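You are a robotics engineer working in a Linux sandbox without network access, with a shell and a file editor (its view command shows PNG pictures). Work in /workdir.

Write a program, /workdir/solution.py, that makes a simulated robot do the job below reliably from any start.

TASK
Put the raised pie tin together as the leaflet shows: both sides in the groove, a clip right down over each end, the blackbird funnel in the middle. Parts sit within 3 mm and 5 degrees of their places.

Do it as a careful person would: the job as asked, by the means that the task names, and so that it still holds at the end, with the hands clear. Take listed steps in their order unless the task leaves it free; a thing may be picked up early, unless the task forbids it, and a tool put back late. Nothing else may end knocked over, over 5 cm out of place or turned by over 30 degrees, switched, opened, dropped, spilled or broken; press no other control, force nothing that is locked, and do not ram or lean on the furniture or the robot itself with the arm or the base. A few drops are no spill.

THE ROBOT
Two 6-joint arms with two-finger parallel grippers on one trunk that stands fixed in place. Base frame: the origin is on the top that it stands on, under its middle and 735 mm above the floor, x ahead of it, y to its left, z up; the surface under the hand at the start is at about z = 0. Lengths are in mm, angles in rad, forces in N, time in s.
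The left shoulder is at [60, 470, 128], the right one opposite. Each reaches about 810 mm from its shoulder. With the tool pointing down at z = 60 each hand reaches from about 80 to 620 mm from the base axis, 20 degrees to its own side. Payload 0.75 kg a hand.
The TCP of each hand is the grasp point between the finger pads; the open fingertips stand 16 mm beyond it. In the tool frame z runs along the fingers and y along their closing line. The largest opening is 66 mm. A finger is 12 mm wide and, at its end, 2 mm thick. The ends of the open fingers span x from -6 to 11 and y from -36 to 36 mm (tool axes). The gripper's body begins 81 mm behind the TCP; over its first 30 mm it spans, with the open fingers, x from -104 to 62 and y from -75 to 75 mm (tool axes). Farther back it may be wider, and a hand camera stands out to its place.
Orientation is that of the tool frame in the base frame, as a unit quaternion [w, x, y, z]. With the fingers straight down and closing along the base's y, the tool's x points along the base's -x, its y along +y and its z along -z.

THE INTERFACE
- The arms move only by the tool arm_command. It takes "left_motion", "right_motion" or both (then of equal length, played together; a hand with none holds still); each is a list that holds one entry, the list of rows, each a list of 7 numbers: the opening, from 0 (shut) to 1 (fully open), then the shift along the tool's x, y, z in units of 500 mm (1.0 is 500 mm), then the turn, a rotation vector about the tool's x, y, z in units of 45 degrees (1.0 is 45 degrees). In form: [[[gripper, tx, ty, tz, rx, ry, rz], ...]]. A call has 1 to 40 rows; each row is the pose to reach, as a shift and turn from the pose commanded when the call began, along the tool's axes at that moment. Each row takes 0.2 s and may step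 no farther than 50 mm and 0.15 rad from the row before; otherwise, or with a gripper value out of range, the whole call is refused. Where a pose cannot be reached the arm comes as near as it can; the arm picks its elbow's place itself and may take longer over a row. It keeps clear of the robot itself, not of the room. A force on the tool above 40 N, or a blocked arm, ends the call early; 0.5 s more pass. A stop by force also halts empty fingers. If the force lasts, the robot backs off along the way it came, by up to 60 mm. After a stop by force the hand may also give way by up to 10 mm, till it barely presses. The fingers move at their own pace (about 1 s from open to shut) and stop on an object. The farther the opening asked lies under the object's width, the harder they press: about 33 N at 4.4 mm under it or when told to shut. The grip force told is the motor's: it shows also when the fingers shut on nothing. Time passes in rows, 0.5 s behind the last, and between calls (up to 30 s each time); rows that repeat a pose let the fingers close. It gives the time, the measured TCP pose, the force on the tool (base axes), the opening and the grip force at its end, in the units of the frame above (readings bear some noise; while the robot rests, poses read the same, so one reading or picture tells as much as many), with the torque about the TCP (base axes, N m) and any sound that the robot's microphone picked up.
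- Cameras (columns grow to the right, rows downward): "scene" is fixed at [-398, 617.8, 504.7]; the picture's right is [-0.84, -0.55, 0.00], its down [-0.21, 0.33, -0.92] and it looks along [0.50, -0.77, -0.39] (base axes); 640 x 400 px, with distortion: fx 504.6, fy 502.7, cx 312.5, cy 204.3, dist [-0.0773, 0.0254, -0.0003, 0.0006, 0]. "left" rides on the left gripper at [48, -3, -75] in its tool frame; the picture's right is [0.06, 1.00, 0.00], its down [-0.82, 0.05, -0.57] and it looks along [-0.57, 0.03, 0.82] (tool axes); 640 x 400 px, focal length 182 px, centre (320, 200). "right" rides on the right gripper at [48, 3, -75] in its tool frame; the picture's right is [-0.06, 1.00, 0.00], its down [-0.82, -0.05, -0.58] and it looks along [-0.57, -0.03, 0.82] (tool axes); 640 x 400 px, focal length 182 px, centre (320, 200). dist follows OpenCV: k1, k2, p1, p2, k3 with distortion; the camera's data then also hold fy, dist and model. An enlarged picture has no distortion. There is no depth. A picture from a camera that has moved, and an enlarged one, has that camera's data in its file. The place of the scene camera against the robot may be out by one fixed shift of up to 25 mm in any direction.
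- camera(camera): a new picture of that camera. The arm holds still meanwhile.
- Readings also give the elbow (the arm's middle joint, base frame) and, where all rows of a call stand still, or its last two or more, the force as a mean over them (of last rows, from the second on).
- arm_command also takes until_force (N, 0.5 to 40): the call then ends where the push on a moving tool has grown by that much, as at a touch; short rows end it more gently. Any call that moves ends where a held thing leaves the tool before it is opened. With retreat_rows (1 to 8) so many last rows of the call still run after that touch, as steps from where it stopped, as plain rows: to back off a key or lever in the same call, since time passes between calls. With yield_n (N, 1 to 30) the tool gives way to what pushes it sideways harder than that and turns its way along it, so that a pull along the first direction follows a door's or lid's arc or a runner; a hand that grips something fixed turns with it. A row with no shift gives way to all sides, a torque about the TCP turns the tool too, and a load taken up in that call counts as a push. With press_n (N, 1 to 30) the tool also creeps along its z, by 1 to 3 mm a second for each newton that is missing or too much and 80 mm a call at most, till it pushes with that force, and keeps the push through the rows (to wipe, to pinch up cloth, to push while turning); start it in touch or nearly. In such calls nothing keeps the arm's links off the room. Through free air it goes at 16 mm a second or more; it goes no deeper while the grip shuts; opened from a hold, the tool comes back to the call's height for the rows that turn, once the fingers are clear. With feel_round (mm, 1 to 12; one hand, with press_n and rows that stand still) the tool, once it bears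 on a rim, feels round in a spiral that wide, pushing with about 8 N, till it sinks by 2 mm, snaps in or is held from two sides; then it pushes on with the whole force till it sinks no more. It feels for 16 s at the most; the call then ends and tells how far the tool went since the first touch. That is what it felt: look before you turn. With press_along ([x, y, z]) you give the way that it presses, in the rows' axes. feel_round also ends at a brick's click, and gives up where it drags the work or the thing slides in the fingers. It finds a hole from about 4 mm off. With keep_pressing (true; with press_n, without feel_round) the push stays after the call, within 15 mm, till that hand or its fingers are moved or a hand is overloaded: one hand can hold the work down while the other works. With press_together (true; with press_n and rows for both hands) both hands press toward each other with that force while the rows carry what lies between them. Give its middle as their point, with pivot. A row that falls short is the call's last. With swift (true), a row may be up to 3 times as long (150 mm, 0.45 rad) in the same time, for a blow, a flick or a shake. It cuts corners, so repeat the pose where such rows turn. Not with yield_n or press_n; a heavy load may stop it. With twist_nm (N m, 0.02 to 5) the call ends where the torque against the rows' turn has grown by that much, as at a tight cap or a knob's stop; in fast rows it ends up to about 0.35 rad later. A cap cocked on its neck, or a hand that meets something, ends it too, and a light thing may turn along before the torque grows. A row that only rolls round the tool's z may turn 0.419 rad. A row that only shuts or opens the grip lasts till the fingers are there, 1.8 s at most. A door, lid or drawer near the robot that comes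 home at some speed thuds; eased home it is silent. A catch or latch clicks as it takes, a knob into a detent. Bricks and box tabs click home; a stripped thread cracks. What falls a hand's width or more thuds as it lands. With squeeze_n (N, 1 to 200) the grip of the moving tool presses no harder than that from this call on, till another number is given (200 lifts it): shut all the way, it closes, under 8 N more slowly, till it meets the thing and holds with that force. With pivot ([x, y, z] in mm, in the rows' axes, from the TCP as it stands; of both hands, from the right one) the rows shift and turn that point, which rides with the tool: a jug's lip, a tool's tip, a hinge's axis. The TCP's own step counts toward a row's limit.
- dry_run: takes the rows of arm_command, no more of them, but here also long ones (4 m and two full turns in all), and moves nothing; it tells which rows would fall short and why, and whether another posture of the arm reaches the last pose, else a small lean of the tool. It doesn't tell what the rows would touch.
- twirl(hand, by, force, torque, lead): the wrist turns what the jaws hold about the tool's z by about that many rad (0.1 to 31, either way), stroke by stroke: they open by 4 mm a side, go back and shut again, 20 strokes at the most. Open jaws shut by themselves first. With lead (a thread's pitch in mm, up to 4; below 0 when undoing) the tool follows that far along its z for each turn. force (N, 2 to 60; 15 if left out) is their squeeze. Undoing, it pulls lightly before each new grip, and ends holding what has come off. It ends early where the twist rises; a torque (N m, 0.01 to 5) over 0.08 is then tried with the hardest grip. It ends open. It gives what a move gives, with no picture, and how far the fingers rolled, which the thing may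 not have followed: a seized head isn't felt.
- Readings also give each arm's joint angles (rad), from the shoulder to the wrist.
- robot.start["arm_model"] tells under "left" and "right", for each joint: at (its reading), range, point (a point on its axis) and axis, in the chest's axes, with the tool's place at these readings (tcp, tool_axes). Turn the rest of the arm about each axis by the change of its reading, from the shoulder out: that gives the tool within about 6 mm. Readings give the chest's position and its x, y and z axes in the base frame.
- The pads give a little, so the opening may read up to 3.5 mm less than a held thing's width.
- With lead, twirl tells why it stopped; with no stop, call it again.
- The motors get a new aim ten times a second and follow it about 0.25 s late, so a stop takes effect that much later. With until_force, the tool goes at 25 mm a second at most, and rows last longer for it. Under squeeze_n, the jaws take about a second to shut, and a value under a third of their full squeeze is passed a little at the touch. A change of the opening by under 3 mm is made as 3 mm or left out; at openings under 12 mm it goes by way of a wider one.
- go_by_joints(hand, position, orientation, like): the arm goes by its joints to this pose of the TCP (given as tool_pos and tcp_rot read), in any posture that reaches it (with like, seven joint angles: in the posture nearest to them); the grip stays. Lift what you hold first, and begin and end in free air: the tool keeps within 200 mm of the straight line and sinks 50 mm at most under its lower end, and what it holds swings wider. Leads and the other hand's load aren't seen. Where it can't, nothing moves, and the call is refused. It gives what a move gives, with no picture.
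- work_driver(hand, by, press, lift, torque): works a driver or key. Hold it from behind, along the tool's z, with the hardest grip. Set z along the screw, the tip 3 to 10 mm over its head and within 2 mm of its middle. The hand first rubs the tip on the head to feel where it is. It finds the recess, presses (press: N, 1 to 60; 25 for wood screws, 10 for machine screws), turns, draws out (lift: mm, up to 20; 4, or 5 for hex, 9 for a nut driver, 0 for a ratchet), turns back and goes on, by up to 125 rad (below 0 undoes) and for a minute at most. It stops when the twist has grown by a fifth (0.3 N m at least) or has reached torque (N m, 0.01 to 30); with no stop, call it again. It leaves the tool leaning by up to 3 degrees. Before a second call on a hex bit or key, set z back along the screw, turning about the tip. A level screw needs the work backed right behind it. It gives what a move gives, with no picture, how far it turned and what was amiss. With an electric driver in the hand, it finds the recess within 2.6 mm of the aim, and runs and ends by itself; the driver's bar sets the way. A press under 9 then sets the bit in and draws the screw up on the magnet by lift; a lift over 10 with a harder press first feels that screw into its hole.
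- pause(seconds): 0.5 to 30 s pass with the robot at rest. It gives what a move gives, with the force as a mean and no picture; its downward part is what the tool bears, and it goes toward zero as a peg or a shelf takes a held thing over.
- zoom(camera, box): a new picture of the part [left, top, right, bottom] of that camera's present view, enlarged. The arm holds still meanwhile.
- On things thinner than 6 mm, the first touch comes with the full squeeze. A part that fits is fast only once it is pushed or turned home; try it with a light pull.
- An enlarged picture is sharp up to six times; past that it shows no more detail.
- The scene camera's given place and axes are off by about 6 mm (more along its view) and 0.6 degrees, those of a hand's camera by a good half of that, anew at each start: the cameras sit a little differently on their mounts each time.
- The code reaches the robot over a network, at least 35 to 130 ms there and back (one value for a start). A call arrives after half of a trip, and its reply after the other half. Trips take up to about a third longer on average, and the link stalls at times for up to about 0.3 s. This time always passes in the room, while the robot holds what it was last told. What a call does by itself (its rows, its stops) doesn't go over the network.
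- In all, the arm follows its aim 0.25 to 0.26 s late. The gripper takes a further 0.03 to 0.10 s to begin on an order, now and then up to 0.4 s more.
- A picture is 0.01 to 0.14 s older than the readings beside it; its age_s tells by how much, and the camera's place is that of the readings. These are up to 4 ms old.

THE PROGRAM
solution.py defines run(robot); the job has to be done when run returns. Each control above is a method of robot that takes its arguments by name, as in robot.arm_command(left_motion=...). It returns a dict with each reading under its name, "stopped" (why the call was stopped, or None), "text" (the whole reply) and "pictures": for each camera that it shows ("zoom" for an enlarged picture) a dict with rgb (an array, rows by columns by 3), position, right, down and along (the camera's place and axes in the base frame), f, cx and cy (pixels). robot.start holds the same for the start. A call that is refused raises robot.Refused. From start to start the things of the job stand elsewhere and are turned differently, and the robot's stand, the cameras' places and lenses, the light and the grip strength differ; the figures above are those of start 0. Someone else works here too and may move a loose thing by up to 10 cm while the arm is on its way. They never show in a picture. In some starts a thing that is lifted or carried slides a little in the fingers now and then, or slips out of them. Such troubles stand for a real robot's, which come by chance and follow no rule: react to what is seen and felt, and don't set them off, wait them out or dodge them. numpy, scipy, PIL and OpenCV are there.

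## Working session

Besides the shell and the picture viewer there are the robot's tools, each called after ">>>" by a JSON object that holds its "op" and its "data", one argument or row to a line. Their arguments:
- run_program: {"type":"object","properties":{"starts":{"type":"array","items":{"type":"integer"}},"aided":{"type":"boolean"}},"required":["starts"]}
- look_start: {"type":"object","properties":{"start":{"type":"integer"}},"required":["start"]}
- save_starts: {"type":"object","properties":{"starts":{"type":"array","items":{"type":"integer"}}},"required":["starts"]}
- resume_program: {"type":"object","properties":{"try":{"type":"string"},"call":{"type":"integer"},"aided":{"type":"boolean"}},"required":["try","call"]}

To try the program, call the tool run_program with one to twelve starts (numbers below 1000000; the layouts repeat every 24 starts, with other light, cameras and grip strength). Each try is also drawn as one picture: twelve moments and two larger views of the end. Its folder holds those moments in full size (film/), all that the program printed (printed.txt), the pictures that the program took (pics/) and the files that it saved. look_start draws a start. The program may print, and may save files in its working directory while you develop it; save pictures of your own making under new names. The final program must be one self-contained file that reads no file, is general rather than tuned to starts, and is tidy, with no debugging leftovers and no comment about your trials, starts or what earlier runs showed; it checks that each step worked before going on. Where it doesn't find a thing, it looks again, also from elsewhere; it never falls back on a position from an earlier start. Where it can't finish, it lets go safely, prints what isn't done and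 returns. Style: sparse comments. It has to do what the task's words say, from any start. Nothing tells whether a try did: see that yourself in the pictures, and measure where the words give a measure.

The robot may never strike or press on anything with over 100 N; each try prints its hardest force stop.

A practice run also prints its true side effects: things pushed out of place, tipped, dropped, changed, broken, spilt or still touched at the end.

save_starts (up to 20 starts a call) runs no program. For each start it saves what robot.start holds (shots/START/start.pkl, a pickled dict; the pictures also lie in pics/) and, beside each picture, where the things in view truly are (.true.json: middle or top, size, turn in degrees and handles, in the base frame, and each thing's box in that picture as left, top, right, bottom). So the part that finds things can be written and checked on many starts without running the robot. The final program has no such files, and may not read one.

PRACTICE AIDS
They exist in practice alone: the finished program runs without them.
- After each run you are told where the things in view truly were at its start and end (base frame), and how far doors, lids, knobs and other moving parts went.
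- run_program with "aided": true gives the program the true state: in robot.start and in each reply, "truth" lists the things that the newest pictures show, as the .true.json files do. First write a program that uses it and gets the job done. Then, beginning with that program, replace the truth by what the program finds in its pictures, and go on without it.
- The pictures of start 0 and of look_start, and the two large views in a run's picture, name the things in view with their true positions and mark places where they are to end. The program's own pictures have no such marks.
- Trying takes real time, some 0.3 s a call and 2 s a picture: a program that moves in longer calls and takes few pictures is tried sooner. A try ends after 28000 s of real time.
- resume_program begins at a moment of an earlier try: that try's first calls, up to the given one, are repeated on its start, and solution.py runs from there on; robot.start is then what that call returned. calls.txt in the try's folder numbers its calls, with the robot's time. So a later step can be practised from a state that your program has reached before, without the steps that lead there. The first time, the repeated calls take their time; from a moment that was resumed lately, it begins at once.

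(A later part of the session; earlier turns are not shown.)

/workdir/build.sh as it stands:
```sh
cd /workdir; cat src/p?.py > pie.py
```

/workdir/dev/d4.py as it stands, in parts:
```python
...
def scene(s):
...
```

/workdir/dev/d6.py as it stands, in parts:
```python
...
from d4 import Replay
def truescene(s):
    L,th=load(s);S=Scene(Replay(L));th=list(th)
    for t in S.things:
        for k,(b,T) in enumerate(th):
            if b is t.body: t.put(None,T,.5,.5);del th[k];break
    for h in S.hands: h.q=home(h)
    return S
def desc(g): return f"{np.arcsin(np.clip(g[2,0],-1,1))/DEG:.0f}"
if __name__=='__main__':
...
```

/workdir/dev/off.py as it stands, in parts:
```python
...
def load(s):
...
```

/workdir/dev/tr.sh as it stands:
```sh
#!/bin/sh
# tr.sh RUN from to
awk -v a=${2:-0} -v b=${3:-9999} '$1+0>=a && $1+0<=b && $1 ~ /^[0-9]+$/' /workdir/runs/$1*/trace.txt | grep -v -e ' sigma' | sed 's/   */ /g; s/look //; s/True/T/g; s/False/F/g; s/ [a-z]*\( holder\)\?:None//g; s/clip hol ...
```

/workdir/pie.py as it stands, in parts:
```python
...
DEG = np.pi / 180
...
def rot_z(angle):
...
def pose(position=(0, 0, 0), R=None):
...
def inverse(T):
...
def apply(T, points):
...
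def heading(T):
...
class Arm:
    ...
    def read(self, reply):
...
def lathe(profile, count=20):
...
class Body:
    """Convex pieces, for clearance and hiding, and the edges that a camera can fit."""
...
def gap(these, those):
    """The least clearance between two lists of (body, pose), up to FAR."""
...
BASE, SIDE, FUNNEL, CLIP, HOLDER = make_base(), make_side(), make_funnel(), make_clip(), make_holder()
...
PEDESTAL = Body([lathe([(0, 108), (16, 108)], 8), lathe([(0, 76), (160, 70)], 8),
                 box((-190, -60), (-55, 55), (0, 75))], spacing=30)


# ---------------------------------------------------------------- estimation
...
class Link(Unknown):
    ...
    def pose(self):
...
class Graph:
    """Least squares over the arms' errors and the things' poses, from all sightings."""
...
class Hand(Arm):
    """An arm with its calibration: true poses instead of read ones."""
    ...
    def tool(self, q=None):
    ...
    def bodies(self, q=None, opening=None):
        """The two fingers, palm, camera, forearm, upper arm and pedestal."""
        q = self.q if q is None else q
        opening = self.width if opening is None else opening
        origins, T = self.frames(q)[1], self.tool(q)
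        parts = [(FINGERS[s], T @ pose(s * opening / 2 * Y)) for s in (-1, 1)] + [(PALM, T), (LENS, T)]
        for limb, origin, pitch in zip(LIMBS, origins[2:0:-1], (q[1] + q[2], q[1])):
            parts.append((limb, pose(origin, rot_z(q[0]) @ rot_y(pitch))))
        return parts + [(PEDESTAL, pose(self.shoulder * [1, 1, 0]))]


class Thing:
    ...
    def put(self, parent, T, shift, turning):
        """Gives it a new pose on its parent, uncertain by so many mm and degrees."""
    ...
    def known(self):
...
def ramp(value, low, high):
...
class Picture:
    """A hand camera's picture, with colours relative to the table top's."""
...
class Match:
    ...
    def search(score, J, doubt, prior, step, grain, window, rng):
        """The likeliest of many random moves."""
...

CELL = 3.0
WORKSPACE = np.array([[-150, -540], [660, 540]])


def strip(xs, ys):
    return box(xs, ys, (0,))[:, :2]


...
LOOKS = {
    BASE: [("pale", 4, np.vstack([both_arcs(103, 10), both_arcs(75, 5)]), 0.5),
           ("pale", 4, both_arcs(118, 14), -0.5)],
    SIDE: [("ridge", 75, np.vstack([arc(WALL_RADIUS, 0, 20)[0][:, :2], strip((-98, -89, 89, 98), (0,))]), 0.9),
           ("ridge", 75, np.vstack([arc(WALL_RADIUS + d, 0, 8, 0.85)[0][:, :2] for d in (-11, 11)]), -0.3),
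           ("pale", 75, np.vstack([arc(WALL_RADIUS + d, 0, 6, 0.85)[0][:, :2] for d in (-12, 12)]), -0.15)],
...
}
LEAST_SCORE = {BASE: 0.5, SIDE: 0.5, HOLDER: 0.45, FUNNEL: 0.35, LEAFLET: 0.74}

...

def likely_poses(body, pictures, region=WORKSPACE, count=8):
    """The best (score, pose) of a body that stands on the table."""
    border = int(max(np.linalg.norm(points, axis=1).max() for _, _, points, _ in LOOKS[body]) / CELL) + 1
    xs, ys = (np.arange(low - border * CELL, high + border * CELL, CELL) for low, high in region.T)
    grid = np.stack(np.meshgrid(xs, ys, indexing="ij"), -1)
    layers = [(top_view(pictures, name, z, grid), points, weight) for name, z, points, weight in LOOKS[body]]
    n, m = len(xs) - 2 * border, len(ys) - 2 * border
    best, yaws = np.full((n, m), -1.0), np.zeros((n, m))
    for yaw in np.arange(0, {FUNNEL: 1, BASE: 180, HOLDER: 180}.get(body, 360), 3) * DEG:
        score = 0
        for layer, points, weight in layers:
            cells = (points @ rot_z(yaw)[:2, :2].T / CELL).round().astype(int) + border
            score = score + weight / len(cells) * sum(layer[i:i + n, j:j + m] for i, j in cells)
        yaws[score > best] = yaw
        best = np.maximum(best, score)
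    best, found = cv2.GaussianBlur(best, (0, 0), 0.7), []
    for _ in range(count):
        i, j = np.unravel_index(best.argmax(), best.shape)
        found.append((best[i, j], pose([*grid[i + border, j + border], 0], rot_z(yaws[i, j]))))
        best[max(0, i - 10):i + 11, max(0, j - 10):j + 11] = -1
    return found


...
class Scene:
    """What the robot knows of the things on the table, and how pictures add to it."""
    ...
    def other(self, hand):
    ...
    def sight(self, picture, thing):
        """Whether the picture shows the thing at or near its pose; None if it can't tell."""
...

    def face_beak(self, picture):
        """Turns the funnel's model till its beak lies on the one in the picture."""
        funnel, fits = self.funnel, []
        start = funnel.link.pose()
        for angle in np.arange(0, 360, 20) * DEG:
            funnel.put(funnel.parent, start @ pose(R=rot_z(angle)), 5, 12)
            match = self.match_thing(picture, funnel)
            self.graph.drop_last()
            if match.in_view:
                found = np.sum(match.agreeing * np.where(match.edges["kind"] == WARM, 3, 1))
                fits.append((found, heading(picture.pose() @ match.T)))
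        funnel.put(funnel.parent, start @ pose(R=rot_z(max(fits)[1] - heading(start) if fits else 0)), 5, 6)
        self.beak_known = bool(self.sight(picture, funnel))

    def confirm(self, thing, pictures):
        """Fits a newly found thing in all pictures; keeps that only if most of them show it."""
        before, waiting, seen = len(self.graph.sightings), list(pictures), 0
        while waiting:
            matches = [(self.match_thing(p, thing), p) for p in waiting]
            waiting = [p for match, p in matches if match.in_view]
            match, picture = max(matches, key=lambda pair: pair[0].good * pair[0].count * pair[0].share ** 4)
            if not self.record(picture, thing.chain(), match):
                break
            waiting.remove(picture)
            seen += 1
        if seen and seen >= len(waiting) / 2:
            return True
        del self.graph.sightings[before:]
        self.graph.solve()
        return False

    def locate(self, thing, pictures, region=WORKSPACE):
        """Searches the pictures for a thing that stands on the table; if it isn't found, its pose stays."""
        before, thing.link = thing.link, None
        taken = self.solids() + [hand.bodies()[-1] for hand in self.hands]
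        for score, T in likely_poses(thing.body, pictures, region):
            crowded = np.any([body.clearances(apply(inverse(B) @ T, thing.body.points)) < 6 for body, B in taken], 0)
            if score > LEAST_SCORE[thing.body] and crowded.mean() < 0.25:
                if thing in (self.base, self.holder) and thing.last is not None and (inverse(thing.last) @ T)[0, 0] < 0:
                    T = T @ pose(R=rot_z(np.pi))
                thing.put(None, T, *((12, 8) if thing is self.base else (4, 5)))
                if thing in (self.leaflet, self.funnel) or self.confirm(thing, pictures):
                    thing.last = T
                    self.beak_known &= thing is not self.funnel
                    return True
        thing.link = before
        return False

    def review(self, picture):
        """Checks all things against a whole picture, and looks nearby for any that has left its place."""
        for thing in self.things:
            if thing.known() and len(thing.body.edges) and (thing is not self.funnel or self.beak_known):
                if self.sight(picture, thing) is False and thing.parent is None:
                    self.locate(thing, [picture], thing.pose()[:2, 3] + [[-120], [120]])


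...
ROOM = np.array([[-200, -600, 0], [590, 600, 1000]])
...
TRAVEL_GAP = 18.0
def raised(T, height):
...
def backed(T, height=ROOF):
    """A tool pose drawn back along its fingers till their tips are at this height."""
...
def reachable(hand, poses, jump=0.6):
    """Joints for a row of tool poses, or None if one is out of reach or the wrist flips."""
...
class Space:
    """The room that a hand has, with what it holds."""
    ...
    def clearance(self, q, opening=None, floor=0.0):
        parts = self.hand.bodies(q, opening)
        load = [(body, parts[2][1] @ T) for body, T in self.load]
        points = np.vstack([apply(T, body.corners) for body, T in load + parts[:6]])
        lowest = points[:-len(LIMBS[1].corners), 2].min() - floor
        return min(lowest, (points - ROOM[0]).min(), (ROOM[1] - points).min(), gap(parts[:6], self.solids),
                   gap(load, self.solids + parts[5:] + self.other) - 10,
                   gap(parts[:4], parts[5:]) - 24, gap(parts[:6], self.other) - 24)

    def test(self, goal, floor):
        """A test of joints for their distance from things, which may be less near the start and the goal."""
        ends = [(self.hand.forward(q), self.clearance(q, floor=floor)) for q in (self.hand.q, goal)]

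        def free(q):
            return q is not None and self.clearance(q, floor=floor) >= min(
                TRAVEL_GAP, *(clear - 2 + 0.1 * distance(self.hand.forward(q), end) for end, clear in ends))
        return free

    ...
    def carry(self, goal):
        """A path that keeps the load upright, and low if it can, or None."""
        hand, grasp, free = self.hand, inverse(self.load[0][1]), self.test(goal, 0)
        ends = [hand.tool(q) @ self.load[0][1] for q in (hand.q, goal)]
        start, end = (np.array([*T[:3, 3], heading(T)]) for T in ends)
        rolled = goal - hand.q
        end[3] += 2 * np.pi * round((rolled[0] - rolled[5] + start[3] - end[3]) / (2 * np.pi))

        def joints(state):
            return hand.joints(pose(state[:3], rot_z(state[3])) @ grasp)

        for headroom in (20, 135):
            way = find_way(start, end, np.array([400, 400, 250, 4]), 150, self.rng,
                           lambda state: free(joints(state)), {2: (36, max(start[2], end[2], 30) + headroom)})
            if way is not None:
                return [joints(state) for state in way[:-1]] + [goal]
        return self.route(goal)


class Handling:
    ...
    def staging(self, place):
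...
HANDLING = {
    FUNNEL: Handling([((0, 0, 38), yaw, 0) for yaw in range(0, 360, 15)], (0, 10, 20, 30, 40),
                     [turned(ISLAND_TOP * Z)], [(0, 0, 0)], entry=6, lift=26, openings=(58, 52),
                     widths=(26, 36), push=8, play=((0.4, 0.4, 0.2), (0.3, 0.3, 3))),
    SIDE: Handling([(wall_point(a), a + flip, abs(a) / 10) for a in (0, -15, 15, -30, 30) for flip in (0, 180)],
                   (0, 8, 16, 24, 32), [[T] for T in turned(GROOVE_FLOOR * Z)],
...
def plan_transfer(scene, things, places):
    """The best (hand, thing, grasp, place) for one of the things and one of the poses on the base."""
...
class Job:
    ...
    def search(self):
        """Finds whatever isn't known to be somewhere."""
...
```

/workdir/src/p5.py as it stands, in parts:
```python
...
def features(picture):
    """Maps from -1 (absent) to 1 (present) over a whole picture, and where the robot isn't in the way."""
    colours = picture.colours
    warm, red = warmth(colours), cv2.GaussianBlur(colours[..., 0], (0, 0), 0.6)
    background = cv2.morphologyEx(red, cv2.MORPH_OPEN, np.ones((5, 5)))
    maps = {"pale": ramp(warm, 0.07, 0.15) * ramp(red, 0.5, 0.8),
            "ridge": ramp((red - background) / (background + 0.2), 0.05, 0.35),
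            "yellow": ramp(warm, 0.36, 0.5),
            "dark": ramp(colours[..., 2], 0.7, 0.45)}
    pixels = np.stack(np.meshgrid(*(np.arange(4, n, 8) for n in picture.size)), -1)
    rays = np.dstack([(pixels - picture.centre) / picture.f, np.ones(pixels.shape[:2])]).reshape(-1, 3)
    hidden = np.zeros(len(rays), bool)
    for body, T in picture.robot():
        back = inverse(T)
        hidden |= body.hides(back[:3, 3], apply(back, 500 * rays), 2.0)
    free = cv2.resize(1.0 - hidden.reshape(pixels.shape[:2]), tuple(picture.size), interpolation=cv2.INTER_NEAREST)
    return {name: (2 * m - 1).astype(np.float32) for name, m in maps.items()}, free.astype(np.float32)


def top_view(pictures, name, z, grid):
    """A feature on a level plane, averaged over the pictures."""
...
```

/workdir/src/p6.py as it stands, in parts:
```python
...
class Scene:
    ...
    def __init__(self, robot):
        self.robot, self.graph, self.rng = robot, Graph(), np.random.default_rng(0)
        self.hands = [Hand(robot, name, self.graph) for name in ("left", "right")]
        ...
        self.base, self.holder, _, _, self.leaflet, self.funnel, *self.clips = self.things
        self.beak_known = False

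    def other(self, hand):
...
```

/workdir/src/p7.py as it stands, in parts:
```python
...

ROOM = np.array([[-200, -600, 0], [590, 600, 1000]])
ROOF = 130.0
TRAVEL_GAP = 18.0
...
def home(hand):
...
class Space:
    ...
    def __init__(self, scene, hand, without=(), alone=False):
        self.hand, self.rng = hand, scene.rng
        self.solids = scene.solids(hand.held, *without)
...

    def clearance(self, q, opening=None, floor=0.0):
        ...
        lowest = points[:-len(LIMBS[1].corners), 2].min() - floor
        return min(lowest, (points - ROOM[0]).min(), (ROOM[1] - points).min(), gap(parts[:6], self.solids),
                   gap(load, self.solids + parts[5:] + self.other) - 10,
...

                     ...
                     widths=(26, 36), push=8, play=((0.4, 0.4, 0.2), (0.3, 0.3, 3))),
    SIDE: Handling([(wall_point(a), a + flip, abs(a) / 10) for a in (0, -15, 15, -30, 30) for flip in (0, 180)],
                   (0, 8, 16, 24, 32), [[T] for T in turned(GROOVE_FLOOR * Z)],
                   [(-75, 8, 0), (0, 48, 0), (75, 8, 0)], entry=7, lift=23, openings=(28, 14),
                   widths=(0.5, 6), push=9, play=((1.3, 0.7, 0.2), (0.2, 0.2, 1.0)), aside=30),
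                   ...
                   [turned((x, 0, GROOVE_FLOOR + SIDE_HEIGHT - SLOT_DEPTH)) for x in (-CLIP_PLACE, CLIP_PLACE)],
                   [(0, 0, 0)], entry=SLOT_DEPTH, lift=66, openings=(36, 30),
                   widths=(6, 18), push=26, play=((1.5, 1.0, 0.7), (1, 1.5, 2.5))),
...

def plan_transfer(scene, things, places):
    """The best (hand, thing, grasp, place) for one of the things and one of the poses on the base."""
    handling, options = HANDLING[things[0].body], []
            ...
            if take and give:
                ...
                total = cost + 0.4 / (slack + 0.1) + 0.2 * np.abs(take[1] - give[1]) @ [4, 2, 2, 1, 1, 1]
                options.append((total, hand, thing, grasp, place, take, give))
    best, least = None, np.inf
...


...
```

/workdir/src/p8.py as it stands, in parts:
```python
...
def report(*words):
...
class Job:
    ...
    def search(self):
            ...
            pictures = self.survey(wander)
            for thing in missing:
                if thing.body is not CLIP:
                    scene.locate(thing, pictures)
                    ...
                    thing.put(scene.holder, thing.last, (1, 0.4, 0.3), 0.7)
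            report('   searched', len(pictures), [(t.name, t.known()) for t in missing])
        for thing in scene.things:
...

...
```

```bash
cd /workdir && python - <<'E'
import pickle,re,numpy as np,collections
O=pickle.load(open('runs/018_start2/x.pkl','rb'))
c=collections.Counter(re.sub(r'[\d.]+','#',o[3])[:110] for o in O)
for k,v in c.most_common(5): print(v,repr(k))
print([o[3][:400] for o in O if 'body' in o[3]][:1])
for col,nm in enumerate(('upper','pedestal','pole')):
  for part,rows in (('finger',[0,1]),('palm',[2]),('lens',[3]),('fore',[4])):
    ok,bad=[],[]
    for q,op,g,t in O:
        i,j=np.unravel_index(g.argmin(),g.shape)
        if j==col and i in rows:
            b=bool(re.search(r'row 8|rows? [\d, to-]*8',t))
            (bad if b else ok).append(round(g.min()))
    if ok or bad: print(nm,part,'ok',len(ok),sorted(ok)[:8],'bad',len(bad),sorted(bad)[-8:])
E
```

```text
325 'every row is in reach'
38 "right hand would fall short: row # (row #: the arm would meet the robot's body; short by # mm and # rad; no cl"
31 'right hand would fall short: row #, # (row #: joint # at its end (# is at the shoulder); short by # mm and # r'
13 'right hand would fall short: row # (row #: joint # at its end (# is at the shoulder); short by # mm and # rad;'
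6 'right hand would fall short: row #, #, # (row #: joint # at its end (# is at the shoulder); short by # mm and '
["right hand would fall short: row 8 (row 8: the arm would meet the robot's body; short by 17.0 mm and 0.122 rad; no clear posture reaches the last pose from here; it does with the tool turned by [-0.262, 0.436, -0.14] rad about the base axes)"]
pedestal finger ok 104 [-7, -7, -5, -5, -3, -2, 2, 2] bad 11 [1, 9, 24, 28, 28, 30, 37, 38]
pedestal palm ok 88 [-8, -8, -4, -2, 0, 1, 5, 8] bad 46 [27, 32, 32, 32, 34, 38, 39, 41]
pedestal lens ok 25 [-2, -1, 5, 6, 10, 10, 14, 15] bad 6 [-7, 1, 3, 8, 16, 24]
pole finger ok 20 [-8, -7, -5, 7, 13, 14, 14, 15] bad 6 [-4, -1, 1, 14, 19, 30]
pole palm ok 63 [-7, -7, -6, -2, -2, -1, 2, 2] bad 26 [24, 26, 29, 34, 36, 39, 40, 42]
pole lens ok 19 [-5, -3, 2, 6, 12, 12, 14, 16] bad 0 []
pole fore ok 6 [-3, 21, 27, 28, 29, 30] bad 0 []
```

```bash
cd /workdir && cat > dev/d9.py <<'E'
import sys,pickle,re,collections;sys.path[:0]=['/workdir']
from pie import *
import matplotlib;matplotlib.use('Agg');import matplotlib.pyplot as plt
O=pickle.load(open('runs/018_start2/x.pkl','rb'))
L=pickle.load(open('runs/017_start4/log.pkl','rb'))
class R: start=L[0][2]
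h=Hand(R,'right',Graph())
J=collections.defaultdict(list)
for q,op,g,t in O:
    m=re.search(r'joint (\d) at its end',t)
    if m: J[m[1]].append(np.degrees(q).round())
for k,v in J.items(): print('joint',k,len(v),np.min(v,0),np.max(v,0))
print('ok range',np.degrees(np.min([o[0] for o in O if 'every' in o[3]],0)).round(),np.degrees(np.max([o[0] for o in O if 'every' in o[3]],0)).round())
for col,nm in ((1,'pedestal'),(2,'pole')):
  for part,rows in (('finger',[0,1]),('palm',[2]),('lens',[3])):
    ok,bad=[],[]
    for q,op,g,t in O:
        i,j=np.unravel_index(g.argmin(),g.shape)
        if j==col and i in rows and 'at its end' not in t:
            if 'body' in t: bad.append((round(g.min()),round(float(re.search(r'short by ([\d.]+)',t)[1]))))
            else: ok.append(round(g.min()))
    print(nm,part,'ok',len(ok),sorted(ok)[:8],'bad',len(bad),sorted(bad)[-12:])
E
sed -i '/matplotlib/d' dev/d9.py; python dev/d9.py; python - <<'E'
import pickle,numpy as np
L=pickle.load(open('/workdir/runs/017_start4/log.pkl','rb'))
print([(np.degrees(j['range']).round().tolist()) for j in L[0][2]['arm_model']['right']['joints']] if 'joints' in L[0][2]['arm_model']['right'] else str(L[0][2]['arm_model']['right'])[:900])
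E
```

```text
joint 6 50 [  41.  -67.   46.  -48.   31. -169.] [130.  48. 157.  30. 120. -56.]
ok range [ -44.  -63.   24.  -38.   24. -153.] [142.  60. 168.  37. 115. 167.]
pedestal finger ok 104 [-7, -7, -5, -5, -3, -2, 2, 2] bad 5 [(-8, 15), (1, 4), (1, 9), (1, 12), (28, 7)]
pedestal palm ok 88 [-8, -8, -4, -2, 0, 1, 5, 8] bad 29 [(6, 11), (7, 4), (10, 19), (11, 8), (11, 13), (11, 21), (12, 5), (12, 10), (18, 11), (19, 9), (20, 17), (21, 14)]
pedestal lens ok 25 [-2, -1, 5, 6, 10, 10, 14, 15] bad 6 [(-7, 7), (1, 20), (3, 4), (8, 10), (16, 12), (24, 17)]
pole finger ok 20 [-8, -7, -5, 7, 13, 14, 14, 15] bad 2 [(-4, 11), (1, 42)]
pole palm ok 63 [-7, -7, -6, -2, -2, -1, 2, 2] bad 3 [(-6, 49), (-3, 4), (7, 38)]
pole lens ok 19 [-5, -3, 2, 6, 12, 12, 14, 16] bad 0 []
{'at': [-0.0014, -0.0658, 0.0, 1.73556, -0.00087, 1.49069, -0.00628], 'range': [[-3.05433, 3.05433], [-1.81514, 1.22173], [0.0, 0.0], [0.03491, 3.10669], [-3.05433, 3.05433], [-1.8326, 2.19911], [-3.05433, 3.05433]], 'point': [[60.0, -470.0, -48.0], [60.0, -470.0, 0.0], [60.0, -470.0, 0.0], [99.7, -470.1, 303.3], [298.7, -470.3, 283.5], [398.2, -470.5, 273.6], [396.3, -470.6, 168.9]], 'axis': [[0.0, 0.0, 1.0], [0.0014, 1.0, 0.0], [0.0, 0.0, 0.0], [0.0014, 1.0, 0.0], [0.9951, -0.0014, -0.0989], [0.0014, 1.0, -0.0009], [-0.019, -0.0009, -0.9998]], 'slides': [False, False, False, False, False, False, False], 'tcp': [394.5, -470.7, 73.9], 'tool_axes': [[-0.9998, -0.0041, 0.0182], [-0.0041, 1.0, -0.0008], [-0.0182, -0.0009, -0.9998]]}
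```

```bash
cd /workdir && cat > dev/d10.py <<'E'
import sys,pickle,re;sys.path[:0]=['/workdir']
from pie import *
O=[o for o in pickle.load(open('runs/018_start2/x.pkl','rb')) if 'at its end' not in o[3]]
L=pickle.load(open('runs/017_start4/log.pkl','rb'))
class R: start=L[0][2]
h=Hand(R,'right',Graph())
D=[]
for q,op,g,t in O:
    if g[:,2].min()<30: continue
    T=h.tool(q);m=re.search(r'body; short by ([\d.]+)',t)
    D.append((inverse(T)@pose(h.shoulder*[1,1,0]),op,float(m[1]) if m else 0,q))
def feats(p):
    R1,H1,R2,H2,px,py,pz0,pz1,hx,hy,hz0,hz1,lx=p
    hand=np.vstack([np.array(list(itertools.product(np.linspace(*a,n),np.linspace(*b,n2),c))) for a,b,c,n,n2 in(((-px,px),(-py,py),(pz0,pz1),3,7),((hx,-30),(-hy,hy),(hz0,hz1),3,3),((34,lx),(-16,16),(-95,-66),2,2))])
    out=[]
    for B,op,s,q in D:
        P=apply(inverse(B),np.vstack([hand,[(x,y*(op/2+w),z) for y in(-1,1) for x,w,z in((3,2,16),(3,31,-42))]]));r=np.hypot(P[:,0],P[:,1])
        out.append(min(np.maximum(r-R1,P[:,2]-H1).min(),np.maximum(r-R2,P[:,2]-H2).min()))
    return np.array(out)
bad=np.array([d[2]>0 for d in D]);print(len(D),bad.sum())
p0=np.array([108,16,76,160,38,75,-111,-81,-106,25,-152,-102,62.]);sg=np.array([30,50,30,50,15,10,20,3,10,20,25,25,5.])
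from scipy.optimize import minimize
def cost(u):
    f=feats(p0+u*sg);return np.logaddexp(0,np.where(bad,f,-f)/3).sum()+0.5*u@u
best=min((minimize(cost,u,method='Powell',options=dict(maxfev=1200)) for u in(np.zeros(13),np.r_[0,1.5,np.zeros(11)])),key=lambda r:r.fun)
p=p0+best.x*sg;f=feats(p);print(p.round(),round(best.fun));print('bad',np.sort(f[bad])[-8:].round(),'ok',np.sort(f[~bad])[:8].round())
E
python dev/d10.py
```

```text
279 40
[ 130.   80.   70.  148.   42.   85. -106.  -79. -104.    7. -152.  -88.
   55.] 31
bad [-1. -0.  0.  2.  3.  4.  5. 10.] ok [-6. -5. -2. -1.  0.  1.  1.  2.]
```

```bash
cd /workdir
python - <<'E'
def sub(f,a,b):
    s=open(f).read();assert s.count(a)==1,(f,a,s.count(a));open(f,'w').write(s.replace(a,b))
sub('src/p7.py','''                   gap(load, self.solids + parts[5:] + self.other) - 10,
                   gap(parts[:4], parts[5:]) - 24, gap(parts[:6], self.other) - 24)
''','''                   gap(load, self.solids + self.other) - 10, gap(load, parts[5:]),
                   gap(parts[:4], [parts[5], (KEEP_OUT, parts[6][1])]) - 8, gap(parts[:6], self.other) - 20)
''')
sub('src/p2.py','''(0, 75))], spacing=30)
''','''(0, 75))], spacing=30)
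KEEP_OUT = Body([lathe([(0, 134), (84, 134)], 16), lathe([(0, 76), (155, 74)], 10)], spacing=30)
''')
sub('src/p7.py','''    def test(self, goal, floor):
''','''    def test(self, goal, floor, least=TRAVEL_GAP):
''')
sub('src/p7.py','''                TRAVEL_GAP, *(clear - 2''','''                least, *(clear - 2''')
sub('src/p7.py','''        hand, grasp, free = self.hand, inverse(self.load[0][1]), self.test(goal, 0)
''','''        hand, grasp = self.hand, inverse(self.load[0][1])
''')
sub('src/p7.py','''        for headroom in (20, 135):
''','''        for headroom, least in ((20, TRAVEL_GAP), (20, 11), (135, TRAVEL_GAP), (135, 6)):
            free = self.test(goal, 0, least)
''')
# beak by colour
sub('src/p5.py','''def likely_poses(body, pictures, region=WORKSPACE, count=8):
    """The best (score, pose) of a body that stands on the table."""
    border = int(max(np.linalg.norm(points, axis=1).max() for _, _, points, _ in LOOKS[body]) / CELL) + 1
    xs, ys = (np.arange(low - border * CELL, high + border * CELL, CELL) for low, high in region.T)
''','''def likely_poses(look, pictures, region, cell=3.0, count=8):
    """The best (score, pose) of something that stands on the table."""
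    border = int(max(np.linalg.norm(points, axis=1).max() for _, _, points, _ in look) / cell) + 1
    xs, ys = (np.arange(low - border * cell, high + border * cell, cell) for low, high in region.T)
''')
sub('src/p5.py','for name, z, points, weight in LOOKS[body]]','for name, z, points, weight in look]')
sub('src/p5.py','np.arange(0, {FUNNEL: 1, BASE: 180, HOLDER: 180}.get(body, 360), 3) * DEG','np.arange(0, 360, 3) * DEG')
sub('src/p5.py','.T / CELL)','.T / cell)')
sub('src/p5.py','CELL = 3.0\n','')
sub('src/p5.py','LEAST_SCORE =','''BEAK = [("yellow", 93.5, np.vstack([strip((-1.6, 1.6), (-0.5, 6.8)), strip((0,), (-2, 5.5))]), 0.3),
        ("yellow", 96, strip((0,), (-0.8, 9.1)), 0.15), ("yellow", 98, strip((0,), (-1.2, 10.6)), 0.1),
        ("yellow", 82.3, strip((-10.4, 10.4), (0, 2)), 0.15),
        ("yellow", 93, np.vstack([strip((-4.8, 4.8), (-2, 2, 6, 10)), strip((0,), (-5.5,))]), -0.3)]
LEAST_SCORE =''')
sub('src/p6.py','likely_poses(thing.body, pictures, region)','likely_poses(LOOKS[thing.body], pictures, region)')
s=open('src/p6.py').read();a=s.index('    def face_beak');b=s.index('    def confirm')
s=s[:a]+'''    def face_beak(self, picture):
        """Finds which way the funnel is turned, from a close picture of its beak."""
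        score, T = likely_poses(BEAK, [picture], around(self.funnel, 25), 0.5, 1)[0]
        self.beak_known = score > 0.45
        if self.beak_known:
            self.funnel.put(None, T, 3, 5)
            self.sight(picture, self.funnel)

'''+s[b:]
s=s.replace("thing.pose()[:2, 3] + [[-120], [120]]","around(thing, 120)")
open('src/p6.py','w').write(s)
sub('src/p5.py','def strip(','''def around(thing, reach):
    return thing.pose()[:2, 3] + [[-reach], [reach]]


def strip(''')
E
sh build.sh; cat > dev/d11.py <<'E'
from off import *
import pie
class R:
    Refused=KeyError
    def __init__(s,L): s.L=L;s.start=L[0][2]
for d in sorted(glob.glob('/workdir/runs/01[57]_*')):
    L=pickle.load(open(d+'/log.pkl','rb'));F=pickle.load(open(d+'/fits.pkl','rb'));o=[]
    for n in sorted({f[0] for f in F if f[1]=='funnel' and L[f[0]][0]=='zoom' and f[0]<30}):
        f=[f for f in F if f[0]==n and f[1]=='funnel'][0];S=Scene(R(L));h=S.hands[L[n][1]['camera']=='right'];h.read(L[n][2]);h.tint=f[7][4]
        p=Picture(h,S.other(h),L[n][2]['pictures']['zoom']);T0=p.pose()@f[7][1]
        p.pose=lambda T0=T0,f=f:pose(T0[:3,3]*[1,1,0],rot_z(heading(T0)))@inverse(f[7][1])
        t0=time.time();r=likely_poses(BEAK,[p],T0[:2,3]+[[-25],[25]],.5,2)
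        tr=[t for t in L[0][2]['truth']+L[n][2]['truth'] if 'funnel' in t['name']][-1]
        o.append(f"{n}: {r[0][0]:.2f}/{r[1][0]:.2f} {(heading(r[0][1])/DEG-tr['yaw']+180)%360-180:.0f}")
    print(d[-11:],*o,round(time.time()-t0,1))
E
cd dev; python d11.py;  (python d6.py $(seq 24 35) > /tmp/a1 2>&1 &  python d6.py $(seq 36 47) > /tmp/a2 2>&1; wait); sed 's/ n[0-9]*//g' /tmp/a1 /tmp/a2 | grep -e NO -e J -e 'si [^|]*h[5-9][0-9]' -e 'si [^|]*h1[0-9][0-9]' | cut -c1-150
```

```text
 1 | fu l l-10 h45 | si r l0 h48 | side NONE | cl r l16 h104 | clip NONE 7
 3 | fu l l-10 h46 | si r l-8 x23 h41 | si l l-8 x23 h157 | cl r l0 h104 | cl r l-16 h104 14
 4 | fu l l0 h46 | si r l-8 h42 | side NONE | cl r l0 h106 | cl r l24 h104 12
 6 | fu r l10 h45 | si r l8 h42 | si r l-32 h36 | cl r l16 h104 | clip NONE 8
 7 | fu l l-10 h47 | si r l0 h99 | si l l-8 x-23 h41 | cl r l0 h103 | cl l l-36 h109 10
10 | fu l l10 h46 | si l l0 h41 | si r l-8 x-23 h123 | cl r l0 h106 | cl r l-24 h109 13
18 | fu l l10 h47 | si l l-8 h50 | si r l-16 x23 h36 | cl r l0 h105 | clip NONE 7
20 | fu r l0 h47 | si r l0 h129 | si l l-16 x-23 h119 | cl r l16 h107 | clip NONE 17
22 | fu l l0 h42 | si l l0 h41 | si r l-8 x-23 h121 | cl r l0 h105 | cl r l-16 h107 17
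23 | fu l l20 h45 | si l l8 h42 | si r l-8 x-23 h112 | cl r l-8 h107 | cl l l42 h104 15Traceback (most recent call last):
  File "/workdir/dev/d11.py", line 9, in <module>
    f=[f for f in F if f[0]==n and f[1]=='funnel'][0];S=Scene(R(L));h=S.hands[L[n][1]['camera']=='right'];h.read(L[n][2]);h.tint=f[7][4]
                                                                                                          ~~~~~~^^^^^^^^^
  File "/workdir/pie.py", line 184, in read
    R = Rotation.from_quat(np.roll(reply[self.name + "_tcp_rot"], -1)).as_matrix()
                                   ~~~~~^^^^^^^^^^^^^^^^^^^^^^^^
KeyError: 'left_tcp_rot'
```

```bash
cd /workdir && python - <<'E'
def sub(f,a,b):
    s=open(f).read();assert s.count(a)==1,(f,a,s.count(a));open(f,'w').write(s.replace(a,b))
sub('src/p7.py','''                   gap(parts[:4], [parts[5], (KEEP_OUT, parts[6][1])]) - 8, gap(parts[:6], self.other) - 20)
''','''                   gap(parts[:4], [parts[5], (KEEP_OUT, parts[6][1])]), gap(parts[:6], self.other) - 20)
''')
sub('src/p2.py','lathe([(0, 134), (84, 134)], 16), lathe([(0, 76), (155, 74)], 10)','lathe([(0, 132), (82, 132)], 16), lathe([(0, 78), (155, 78)], 10)')
sub('dev/d11.py','h.read(L[n][2]);','')
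E
sh build.sh; cd dev; python d11.py;  (python d6.py 25 28 30 > /tmp/a1 2>&1 &  python d6.py 42 44 > /tmp/a2 2>&1; wait); sed 's/ n[0-9]*//g' /tmp/a1 /tmp/a2 | cut -c1-150
```

```text
015_start16 18: 0.80/0.57 -136 22: 0.80/0.56 -169 26: 0.77/0.64 -163 29: 0.77/0.64 -163 0.1
/015_start2 19: 0.73/0.59 37 24: 0.70/0.50 157 29: 0.77/0.59 157 0.0
/015_start9 18: 0.55/0.38 108 22: 0.61/0.40 108 0.0
/017_start0 20: 0.80/0.54 165 24: 0.73/0.64 33 28: 0.08/0.08 -180 0.0
/017_start1 20: 0.70/0.60 -133 23: 0.76/0.64 -37 27: 0.06/0.05 -67 0.0
/017_start3 20: 0.74/0.61 -111 23: 0.73/0.62 -111 27: 0.22/0.22 -168 0.0
/017_start4 20: 0.78/0.54 150 24: 0.77/0.57 -48 25: 0.78/0.57 -48 29: 0.74/0.63 -39 0.0
/017_start5 20: 0.79/0.57 -45 23: 0.80/0.56 -120 26: 0.79/0.57 -75 29: 0.70/0.57 147 0.0
/017_start6 20: 0.76/0.59 43 23: 0.76/0.49 -173 27: 0.79/0.60 -176 0.0
 1 | fu l l-10 h45 | si r l0 h48 | side NONE | cl r l16 h104 | clip NONE 7
 4 | fu l l0 h46 | si r l-8 h42 | side NONE | cl r l0 h106 | cl r l24 h104 11
 6 | fu r l10 h45 | si r l8 h42 | si r l-32 h36 | cl r l16 h104 | cl r l-30 h106 9
18 | fu l l10 h47 | si l l-8 h50 | si r l-16 x23 h36 | cl r l0 h105 | clip NONE 8
20 | fu r l0 h47 | si r l0 h129 | si l l-16 x-23 h119 | cl r l16 h107 | clip NONE 17
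```

```bash
cd /workdir/dev && sed -i "s/h.tint=f\[7\]\[4\]/h.read([e[2] for e in L[:n] if 'left_tcp_rot' in e[2]][-1]);h.tint=f[7][4]/" d11.py && python d11.py | cut -c1-130; cat > d12.py <<'E'
from d6 import *
def why(S,things,places):
    hd=HANDLING[things[0].body];res=[]
    for h,(g,c) in itertools.product(S.hands,hd.grasps):
        for t in things:
            T=t.pose();take=reachable(h,[backed(T@g),T@g,raised(T@g,hd.lift)],1.5)
            gives=[reachable(h,[backed(P@g),P@g,raised(P@g,hd.hover),raised(hd.staging(P)@g,6)],1.5) for P in (S.base.pose()@p for p in places)]
            if take and any(gives):
                sp=Space(S,h,[t],alone=True);best=[]
                for q,o in zip(take,(66,hd.approach,hd.approach)):
                    p=h.bodies(q,o);pts=np.vstack([apply(B,b.corners) for b,B in p[:6]])
                    best.append([min((pts-ROOM[0]).min(),(ROOM[1]-pts).min()),gap(p[:6],sp.solids),gap(p[:4],[p[5]]),gap(p[:4],[(KEEP_OUT,p[6][1])])])
                b=np.min(best,0);res.append((b.min(),h.name[0],desc(g),g[:3,3].round().tolist(),b.round().tolist()))
    for r in sorted(res,key=lambda r:-r[0])[:3]: print('   ',r[1:])
for s in map(int,sys.argv[1:]):
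    S=truescene(s)
    for body in (FUNNEL,SIDE,CLIP):
        hd=HANDLING[body];things=[t for t in S.things if t.body is body];places=list(hd.places)
        while things:
            p=plan_transfer(S,things,sum(places,[]))
            if p is None: print(s-24,things[0].name,things[0].pose()[:2,3].round());why(S,things,sum(places,[]));break
            h,t,g,pl=p;things.remove(t);places=[P for P in places if not any(x is pl for x in P)];t.put(S.base,pl,1,1)
E
python d12.py 25 28 42 44
```

```text
015_start16 18: 0.79/0.56 176 22: 0.79/0.57 176 26: 0.78/0.64 179 29: 0.71/0.70 -175 0.1
/015_start2 19: 0.72/0.60 -179 24: 0.71/0.51 -176 29: 0.77/0.60 -173 0.1
/015_start9 18: 0.56/0.37 -171 22: 0.61/0.36 -171 0.0
/017_start0 20: 0.79/0.55 -177 24: 0.74/0.63 -174 28: 0.07/0.07 -174 0.0
/017_start1 20: 0.70/0.61 -178 23: 0.77/0.63 -178 27: 0.06/0.06 140 0.0
/017_start3 20: 0.73/0.64 174 23: 0.71/0.65 171 27: 0.22/0.22 -63 0.0
/017_start4 20: 0.79/0.56 -180 24: 0.78/0.56 -180 25: 0.79/0.56 -180 29: 0.73/0.63 -177 0.1
/017_start5 20: 0.80/0.55 177 23: 0.80/0.57 177 26: 0.80/0.56 177 29: 0.70/0.57 177 0.0
/017_start6 20: 0.77/0.60 -176 23: 0.77/0.50 -173 27: 0.79/0.58 -176 0.0
1 side [141. 288.]
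    ('l', '24', [45.0, 36.0, 72.0], [19.0, 50.0, 50.0, -5.0])
    ('l', '32', [45.0, 36.0, 72.0], [42.0, 50.0, 50.0, -5.0])
    ('l', '-24', [45.0, 36.0, 72.0], [19.0, 50.0, 48.0, -7.0])
1 clip [ 106. -329.]
    ('r', '-30', [0.0, 0.0, 61.0], [11.0, 15.0, 50.0, 1.0])
    ('r', '-36', [0.0, 0.0, 61.0], [34.0, 15.0, 50.0, 1.0])
    ('r', '-42', [0.0, 0.0, 61.0], [57.0, 15.0, 50.0, -0.0])
4 side [ 88. 316.]
    ('l', '-24', [45.0, 36.0, 72.0], [10.0, 50.0, 50.0, -13.0])
    ('l', '-32', [45.0, 36.0, 72.0], [35.0, 50.0, 50.0, -14.0])
    ('l', '24', [45.0, 36.0, 72.0], [10.0, 50.0, 50.0, -17.0])
18 clip [  57. -224.]
    ('l', '-42', [0.0, 0.0, 61.0], [60.0, 1.0, 50.0, 50.0])
    ('l', '42', [0.0, 0.0, 61.0], [64.0, -18.0, 50.0, 50.0])
    ('r', '-8', [0.0, 0.0, 61.0], [-27.0, 16.0, 50.0, 50.0])
20 clip [  55. -328.]
    ('r', '30', [0.0, 0.0, 61.0], [9.0, 15.0, 50.0, -7.0])
    ('r', '36', [0.0, 0.0, 61.0], [31.0, 15.0, 50.0, -8.0])
    ('r', '42', [0.0, 0.0, 70.0], [7.0, 10.0, 50.0, -9.0])
```

```bash
cd /workdir && python - <<'E'
s=open('dev/d10.py').read()
s=s.replace("R1,H1,R2,H2,px","R1,H1,R2,H2,BX,BY,px").replace("np.maximum(r-R1,P[:,2]-H1).min()","np.max([r-R1,P[:,0]-BX,np.abs(P[:,1])-BY,P[:,2]-H1],0).min()")
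s=s.replace("[108,16,76,160,38","[150,80,76,160,112,112,38").replace("[30,50,30,50,15","[30,30,30,50,20,20,15").replace("for u in(np.zeros(13),np.r_[0,1.5,np.zeros(11)])","for u in(np.zeros(15),np.r_[-.6,0,0,0,.8,.8,np.zeros(9)])")
open('dev/d10b.py','w').write(s)
E
python dev/d10b.py
```

```text
279 40
[ 131.   81.   73.  149.  131.  121.   39.   82. -108.  -81. -102.    5.
 -152.  -88.   54.] 29
bad [-1. -1.  1.  1.  2.  3.  5.  7.] ok [-5. -3. -2. -1. -1.  0.  1.  2.]
```

```bash
cd /workdir && cat > dev/d13.py <<'E'
import sys,pickle,glob;sys.path[:0]=['/workdir']
from pie import *
for d in sorted(glob.glob('runs/017*')):
    L=pickle.load(open(d+'/log.pkl','rb'));o=[]
    class R: start=L[0][2]
    for name in('left','right'):
        h=Hand(R,name,Graph())
        for n,(f,k,r) in enumerate(L):
            if f=='arm_command' and name+'_motion' in k:
                h.read(r);p=h.bodies();g=[gap([a],[(KEEP_OUT,p[6][1])]) for a in p[:4]]
                if min(g)<3: o.append((round(min(g)),name[0],n,int(np.argmin(g)),round(h.width),'X'*('out of' in r['text'])))
    print(d[-7:],sorted(o)[:5])
O=[o for o in pickle.load(open('runs/018_start2/x.pkl','rb')) if 'at its end' not in o[3] and o[2][:,2].min()>30]
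h=Hand(R,'right',Graph());res={}
for q,op,g,t in O:
    p=h.bodies(q,op);g=[gap([a],[(KEEP_OUT,p[6][1])]) for a in p[:4]];res.setdefault((max(1,int(np.argmin(g))),'body' in t),[]).append(round(min(g)))
for k,v in sorted(res.items()): print(k,len(v),sorted(v)[-10:] if k[1] else sorted(v)[:14])
E
python dev/d13.py; grep -h "side left" runs/017_start[14]/trace.txt
```

```text
_start0 []
_start1 [(1, 'r', 207, 1, 36, '')]
_start3 []
_start4 [(-14, 'l', 104, 1, 28, 'X'), (-14, 'l', 117, 1, 28, ''), (-14, 'l', 118, 1, 28, ''), (-14, 'l', 119, 1, 28, ''), (-12, 'l', 102, 1, 28, '')]
_start5 []
_start6 [(2, 'r', 197, 1, 36, '')]
(1, False) 184 [-10, -9, -8, -8, -8, -7, -6, -6, -5, -5, -4, -4, -4, -3]
(1, True) 38 [-6, -6, -5, -5, -5, -4, -4, -3, -2, 2]
(2, False) 40 [-16, -10, -9, -3, 2, 4, 5, 7, 9, 9, 9, 13, 17, 18]
(2, True) 2 [-14, -2]
(3, False) 15 [-10, -10, -5, 2, 4, 7, 12, 14, 18, 23, 26, 29, 29, 29]
102 side left [ 0. 48. 72.] 24
 94 side left [45. 36. 72.] 16
109 side left [45. 36. 72.] 16
```

```bash
cd /workdir && python - <<'E'
def sub(f,a,b):
    s=open(f).read();assert s.count(a)==1,(f,a,s.count(a));open(f,'w').write(s.replace(a,b))
sub('src/p5.py','''            "dark": ramp(''','''            "table": ramp(colours[..., 2] / (colours[..., 1] + 0.01), 0.82, 0.92),
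            "dark": ramp(''')
sub('src/p5.py','''def likely_poses(''','''def room_edge(pictures, side):
    """How far the arms may go to one side: a wall may stand just beyond the table's end."""
    ys = np.arange(576, 760, 4.0)
    grid = np.stack(np.meshgrid(np.arange(200, 320, 10.0), side * ys, indexing="ij"), -1)
    table = np.median(top_view(pictures, "table", 0, grid), 0) > 0.1
    return side * (ys[table.argmin()] + 24)


def likely_poses(''')
sub('src/p6.py','''        self.beak_known = False
''','''        self.room, self.beak_known = np.array([[-200, -600, 0], [590, 600, 1000.0]]), False
''')
sub('src/p7.py','ROOM = np.array([[-200, -600, 0], [590, 600, 1000]])\n','')
sub('src/p7.py','(points - ROOM[0]).min(), (ROOM[1] - points).min()','(points - self.room[0]).min(), (self.room[1] - points).min()')
sub('src/p7.py','self.hand, self.rng = hand, scene.rng','self.hand, self.rng, self.room = hand, scene.rng, scene.room')
sub('src/p7.py','(KEEP_OUT, parts[6][1])]), gap','(KEEP_OUT, parts[6][1])]) + 4, gap')
sub('src/p7.py','for a in (0, -15, 15, -30, 30)','for a in range(-45, 46, 15)')
sub('src/p7.py','openings=(28, 14)','openings=(24, 14)')
sub('src/p7.py','openings=(36, 30)','openings=(32, 28)')
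sub('src/p7.py','''def plan_transfer(scene, things, places):
    """The best (hand, thing, grasp, place) for one of the things and one of the poses on the base."""''','''def plan_transfer(scene, things, places, failed=()):
    """The best (hand, thing, grasp, place) for one of the things and one of the poses on the base."""''')
sub('src/p7.py','''                options.append((total, hand,''','''                total += 3 * sum(hand is other and grasp is tried for other, _, tried, _ in failed)
                options.append((total, hand,''')
sub('src/p8.py','''            for thing in missing:
                if thing.body is not CLIP:''','''            if wander == 0 and len(pictures) > 6:
                scene.room[:, 1] = room_edge(pictures, -1), room_edge(pictures, 1)
            for thing in missing:
                if thing.body is not CLIP:''')
sub('dev/d6.py','''    for h in S.hands: h.q=home(h)
''','''    for h in S.hands: h.q=home(h)
    S.room[:,1]=ROOMS[s-24]
''')
sub('dev/d6.py','def truescene','''import pickle
try: ROOMS=pickle.load(open('rooms.pkl','rb'))
except Exception:
    from d4 import scene
    ROOMS=[]
    for s in range(24,48):
        S,P,th=scene(s);ROOMS.append((room_edge(P,-1),room_edge(P,1)))
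    pickle.dump(ROOMS,open('rooms.pkl','wb'));print(*(f'{k}:{a:.0f}/{b:.0f}' for k,(a,b) in enumerate(ROOMS)))
def truescene''')
E
sh build.sh; cd dev; python d6.py; (python d6.py $(seq 24 35) > /tmp/a1 2>&1 &  python d6.py $(seq 36 47) > /tmp/a2 2>&1; wait); sed 's/ n[0-9]*//g' /tmp/a1 /tmp/a2 | grep -e NO -e J -e 'si [^|]*h[5-9][0-9]' -e 'si [^|]*h1[0-9][0-9]' -e x.*64 -e Error| cut -c1-150
```

```text
0:-696/604 1:-724/600 2:-700/604 3:-600/704 4:-624/676 5:-656/664 6:-728/600 7:-604/700 8:-696/600 9:-736/616 10:-600/708 11:-716/600 12:-600/724 13:-676/600 14:-692/612 15:-696/656 16:-648/656 17:-600/692 18:-688/604 19:-600/708 20:-600/600 21:-684/600 22:-640/668 23:-600/700
 1 | fu l l-10 h45 | si r l0 h48 | si l l-16 x64 h143 | cl r l8 h107 | cl r l0 h112 14
 3 | fu l l-10 h46 | si r l-8 x23 h41 | si l l-8 x23 h105 | cl r l0 h105 | cl r l-16 h104 14
 4 | fu l l0 h45 | si r l-8 h100 | si l l8 x64 h42 | cl r l0 h105 | cl r l24 h106 14
 7 | fu l l-10 h47 | si r l0 h99 | si l l-8 x-23 h41 | cl r l0 h103 | cl l l-36 h109 10
10 | fu l l10 h46 | si l l0 h42 | si r l-8 x-23 h132 | cl r l0 h106 | cl r l-24 h104 12
20 | fu r l0 h47 | si r l0 h129 | si l l-16 x-23 h119 | cl r l16 h107 | clip NONE 16
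23 | fu l l10 h47 | si l l8 h40 | si r l-8 x-23 h93 | cl r l-8 h107 | cl l l42 h111 13
```

```bash
cd /workdir && python - <<'E'
def sub(f,a,b):
    s=open(f).read();assert s.count(a)==1,(f,a,s.count(a));open(f,'w').write(s.replace(a,b))
sub('src/p5.py','ys[table.argmin()] + 24','ys[np.argmin([*table[:-1], False])] + 22')
sub('src/p5.py','np.arange(576, 760, 4.0)','np.arange(578, 700, 4.0)')
sub('src/p8.py','''            if wander == 0 and len(pictures) > 6:
                scene.room[:, 1] = room_edge(pictures, -1), room_edge(pictures, 1)
''','')
sub('src/p8.py','''            report('   searched',''','''            if scene.base in missing and scene.base.known() and len(pictures) > 6:
                scene.room[:, 1] = room_edge(pictures, -1), room_edge(pictures, 1)
            report('   searched', scene.room[:, 1],''')
sub('dev/d6.py','S,P,th=scene(s);','S,P,th=scene(s);[S.locate(t,P) for t in S.things[:4]];')
E
sh build.sh; cd dev; rm rooms.pkl; python d6.py 44; cd ..; sh dev/tr.sh 017_start1 50 58 | cut -c1-110; sh dev/tr.sh 017_start6 98 113| cut -c1-110; python dev/sf.py 017_start6 103,105,107,109,111,112 0.5; cp /tmp/m.png /tmp/m1.png; python dev/sf.py 017_start1 57,57 0.6
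```

```text
0:-700/604 1:-696/608 2:-696/604 3:-600/708 4:-600/712 5:-648/656 6:-696/604 7:-600/712 8:-704/600 9:-700/608 10:-600/708 11:-700/604 12:-604/708 13:-704/600 14:-700/604 15:-648/660 16:-652/656 17:-600/708 18:-700/604 19:-600/708 20:-720/600 21:-700/604 22:-652/656 23:-600/708
20 | fu r l0 h47 n16 | si r l0 h127 n36 | si l l-16 x-23 h119 n31 | cl r l0 h105 n16 | cl r l-8 h113 n40 18
 52 reviewed cl23/25s1 si74/76s1 cl34/36s1
 53 right 282 side:T si72/76s1
 57 right 228 side:F si0/47s0 si0/17s0
 57 TROUBLE the side isn't between the fingers
98 settle 1
 99 gripped 3.0 [-0.2 1.1 -0.3 0. -0. -0. ]
101 right 253 side:T si22/26s2
101 lifted 3.0 [-1.8 0.1 -0.4 0.5 -0.5 -1.9]
104 right 254 side:T side:T si29/31s2 si14/25s2 si13/26s1
106 left 567 base:T side:T side:F si51/91s1 si55/91s1 si38/115s2 si77/116s1
108 left 490 base:T side:T side:F si53/100s1 si55/99s1 si34/115s2 si75/117s1
110 left 564 base:T side:T side:F si58/100s1 si50/99s1 si38/125s2 si66/121s1
112 left 481 base:T side:T side:T si64/99s1 si68/98s0 si83/114s5 si89/114s1
112 TROUBLE can't make out the side
```

```bash
cd /workdir && python - <<'E'
import pickle
L=pickle.load(open('/workdir/runs/017_start1/log.pkl','rb'))
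for n in range(51,63):
    f,k,r=L[n];print(n,f[:6],r.get('time_s'),r.get('right_tool_pos'),[(t['centre'][:2],t['yaw']) for t in r.get('truth',[]) if 'side' in t['name'] and t['centre'][1]<0])
E
awk '$1+0>=104 && $1+0<=112 {p=1} $1+0>112{p=0} p' runs/017_start6/trace.txt | grep -v look | sed 's/   */ /g' | cut -c1-90
```

```text
51 arm_co 111.2 [259.7, -313.6, 148.0] [([244.0, -339.0], -55.0)]
52 camera None None [([244.0, -339.0], -55.0)]
53 zoom None None [([244.0, -339.0], -55.0)]
54 arm_co 113.3 [259.5, -313.5, 147.5] [([244.0, -339.0], -55.0)]
55 arm_co 114.6 [259.5, -313.9, 147.6] [([244.0, -339.0], -55.0)]
56 arm_co 118.6 [264.5, -320.2, 79.4] [([255.0, -424.0], -55.0)]
57 zoom None None [([255.0, -424.0], -55.0)]
58 arm_co 120.2 [263.2, -320.7, 81.9] [([255.0, -424.0], -55.0)]
59 arm_co 123.2 [257.0, -315.1, 145.1] [([255.0, -424.0], -55.0)]
60 arm_co 125.2 [257.3, -314.7, 145.7] [([255.0, -424.0], -55.0)]
61 arm_co 127.3 [259.5, -314.2, 146.7] [([255.0, -424.0], -55.0)]
62 camera None None [([255.0, -424.0], -55.0)]
 err side[-0.4 3.6 0.5 -1.4]t1 base[ 1.9 3.3 -0.5 0.4]t0
104 sigma 1.57
 err side[-0.4 2.6 0.5 -1.4]t1 base[ 2. 3.1 -0.5 0.3]t0
106 sigma 1.51
 err side[-0.5 2.6 0.6 -1.4]t1 base[ 1.9 3. -0.5 0.3]t0
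108 sigma 1.49
 err side[-0.5 1.6 0.6 -1.4]t1 base[ 1.9 3. -0.5 0.3]t0
110 sigma 1.48
 err side[ 1.7 1.4 -1.1 -0.2]t1 base[ 1.9 3. -0.5 0.3]t0
112 sigma 1.46
112 TROUBLE can't make out the side
```

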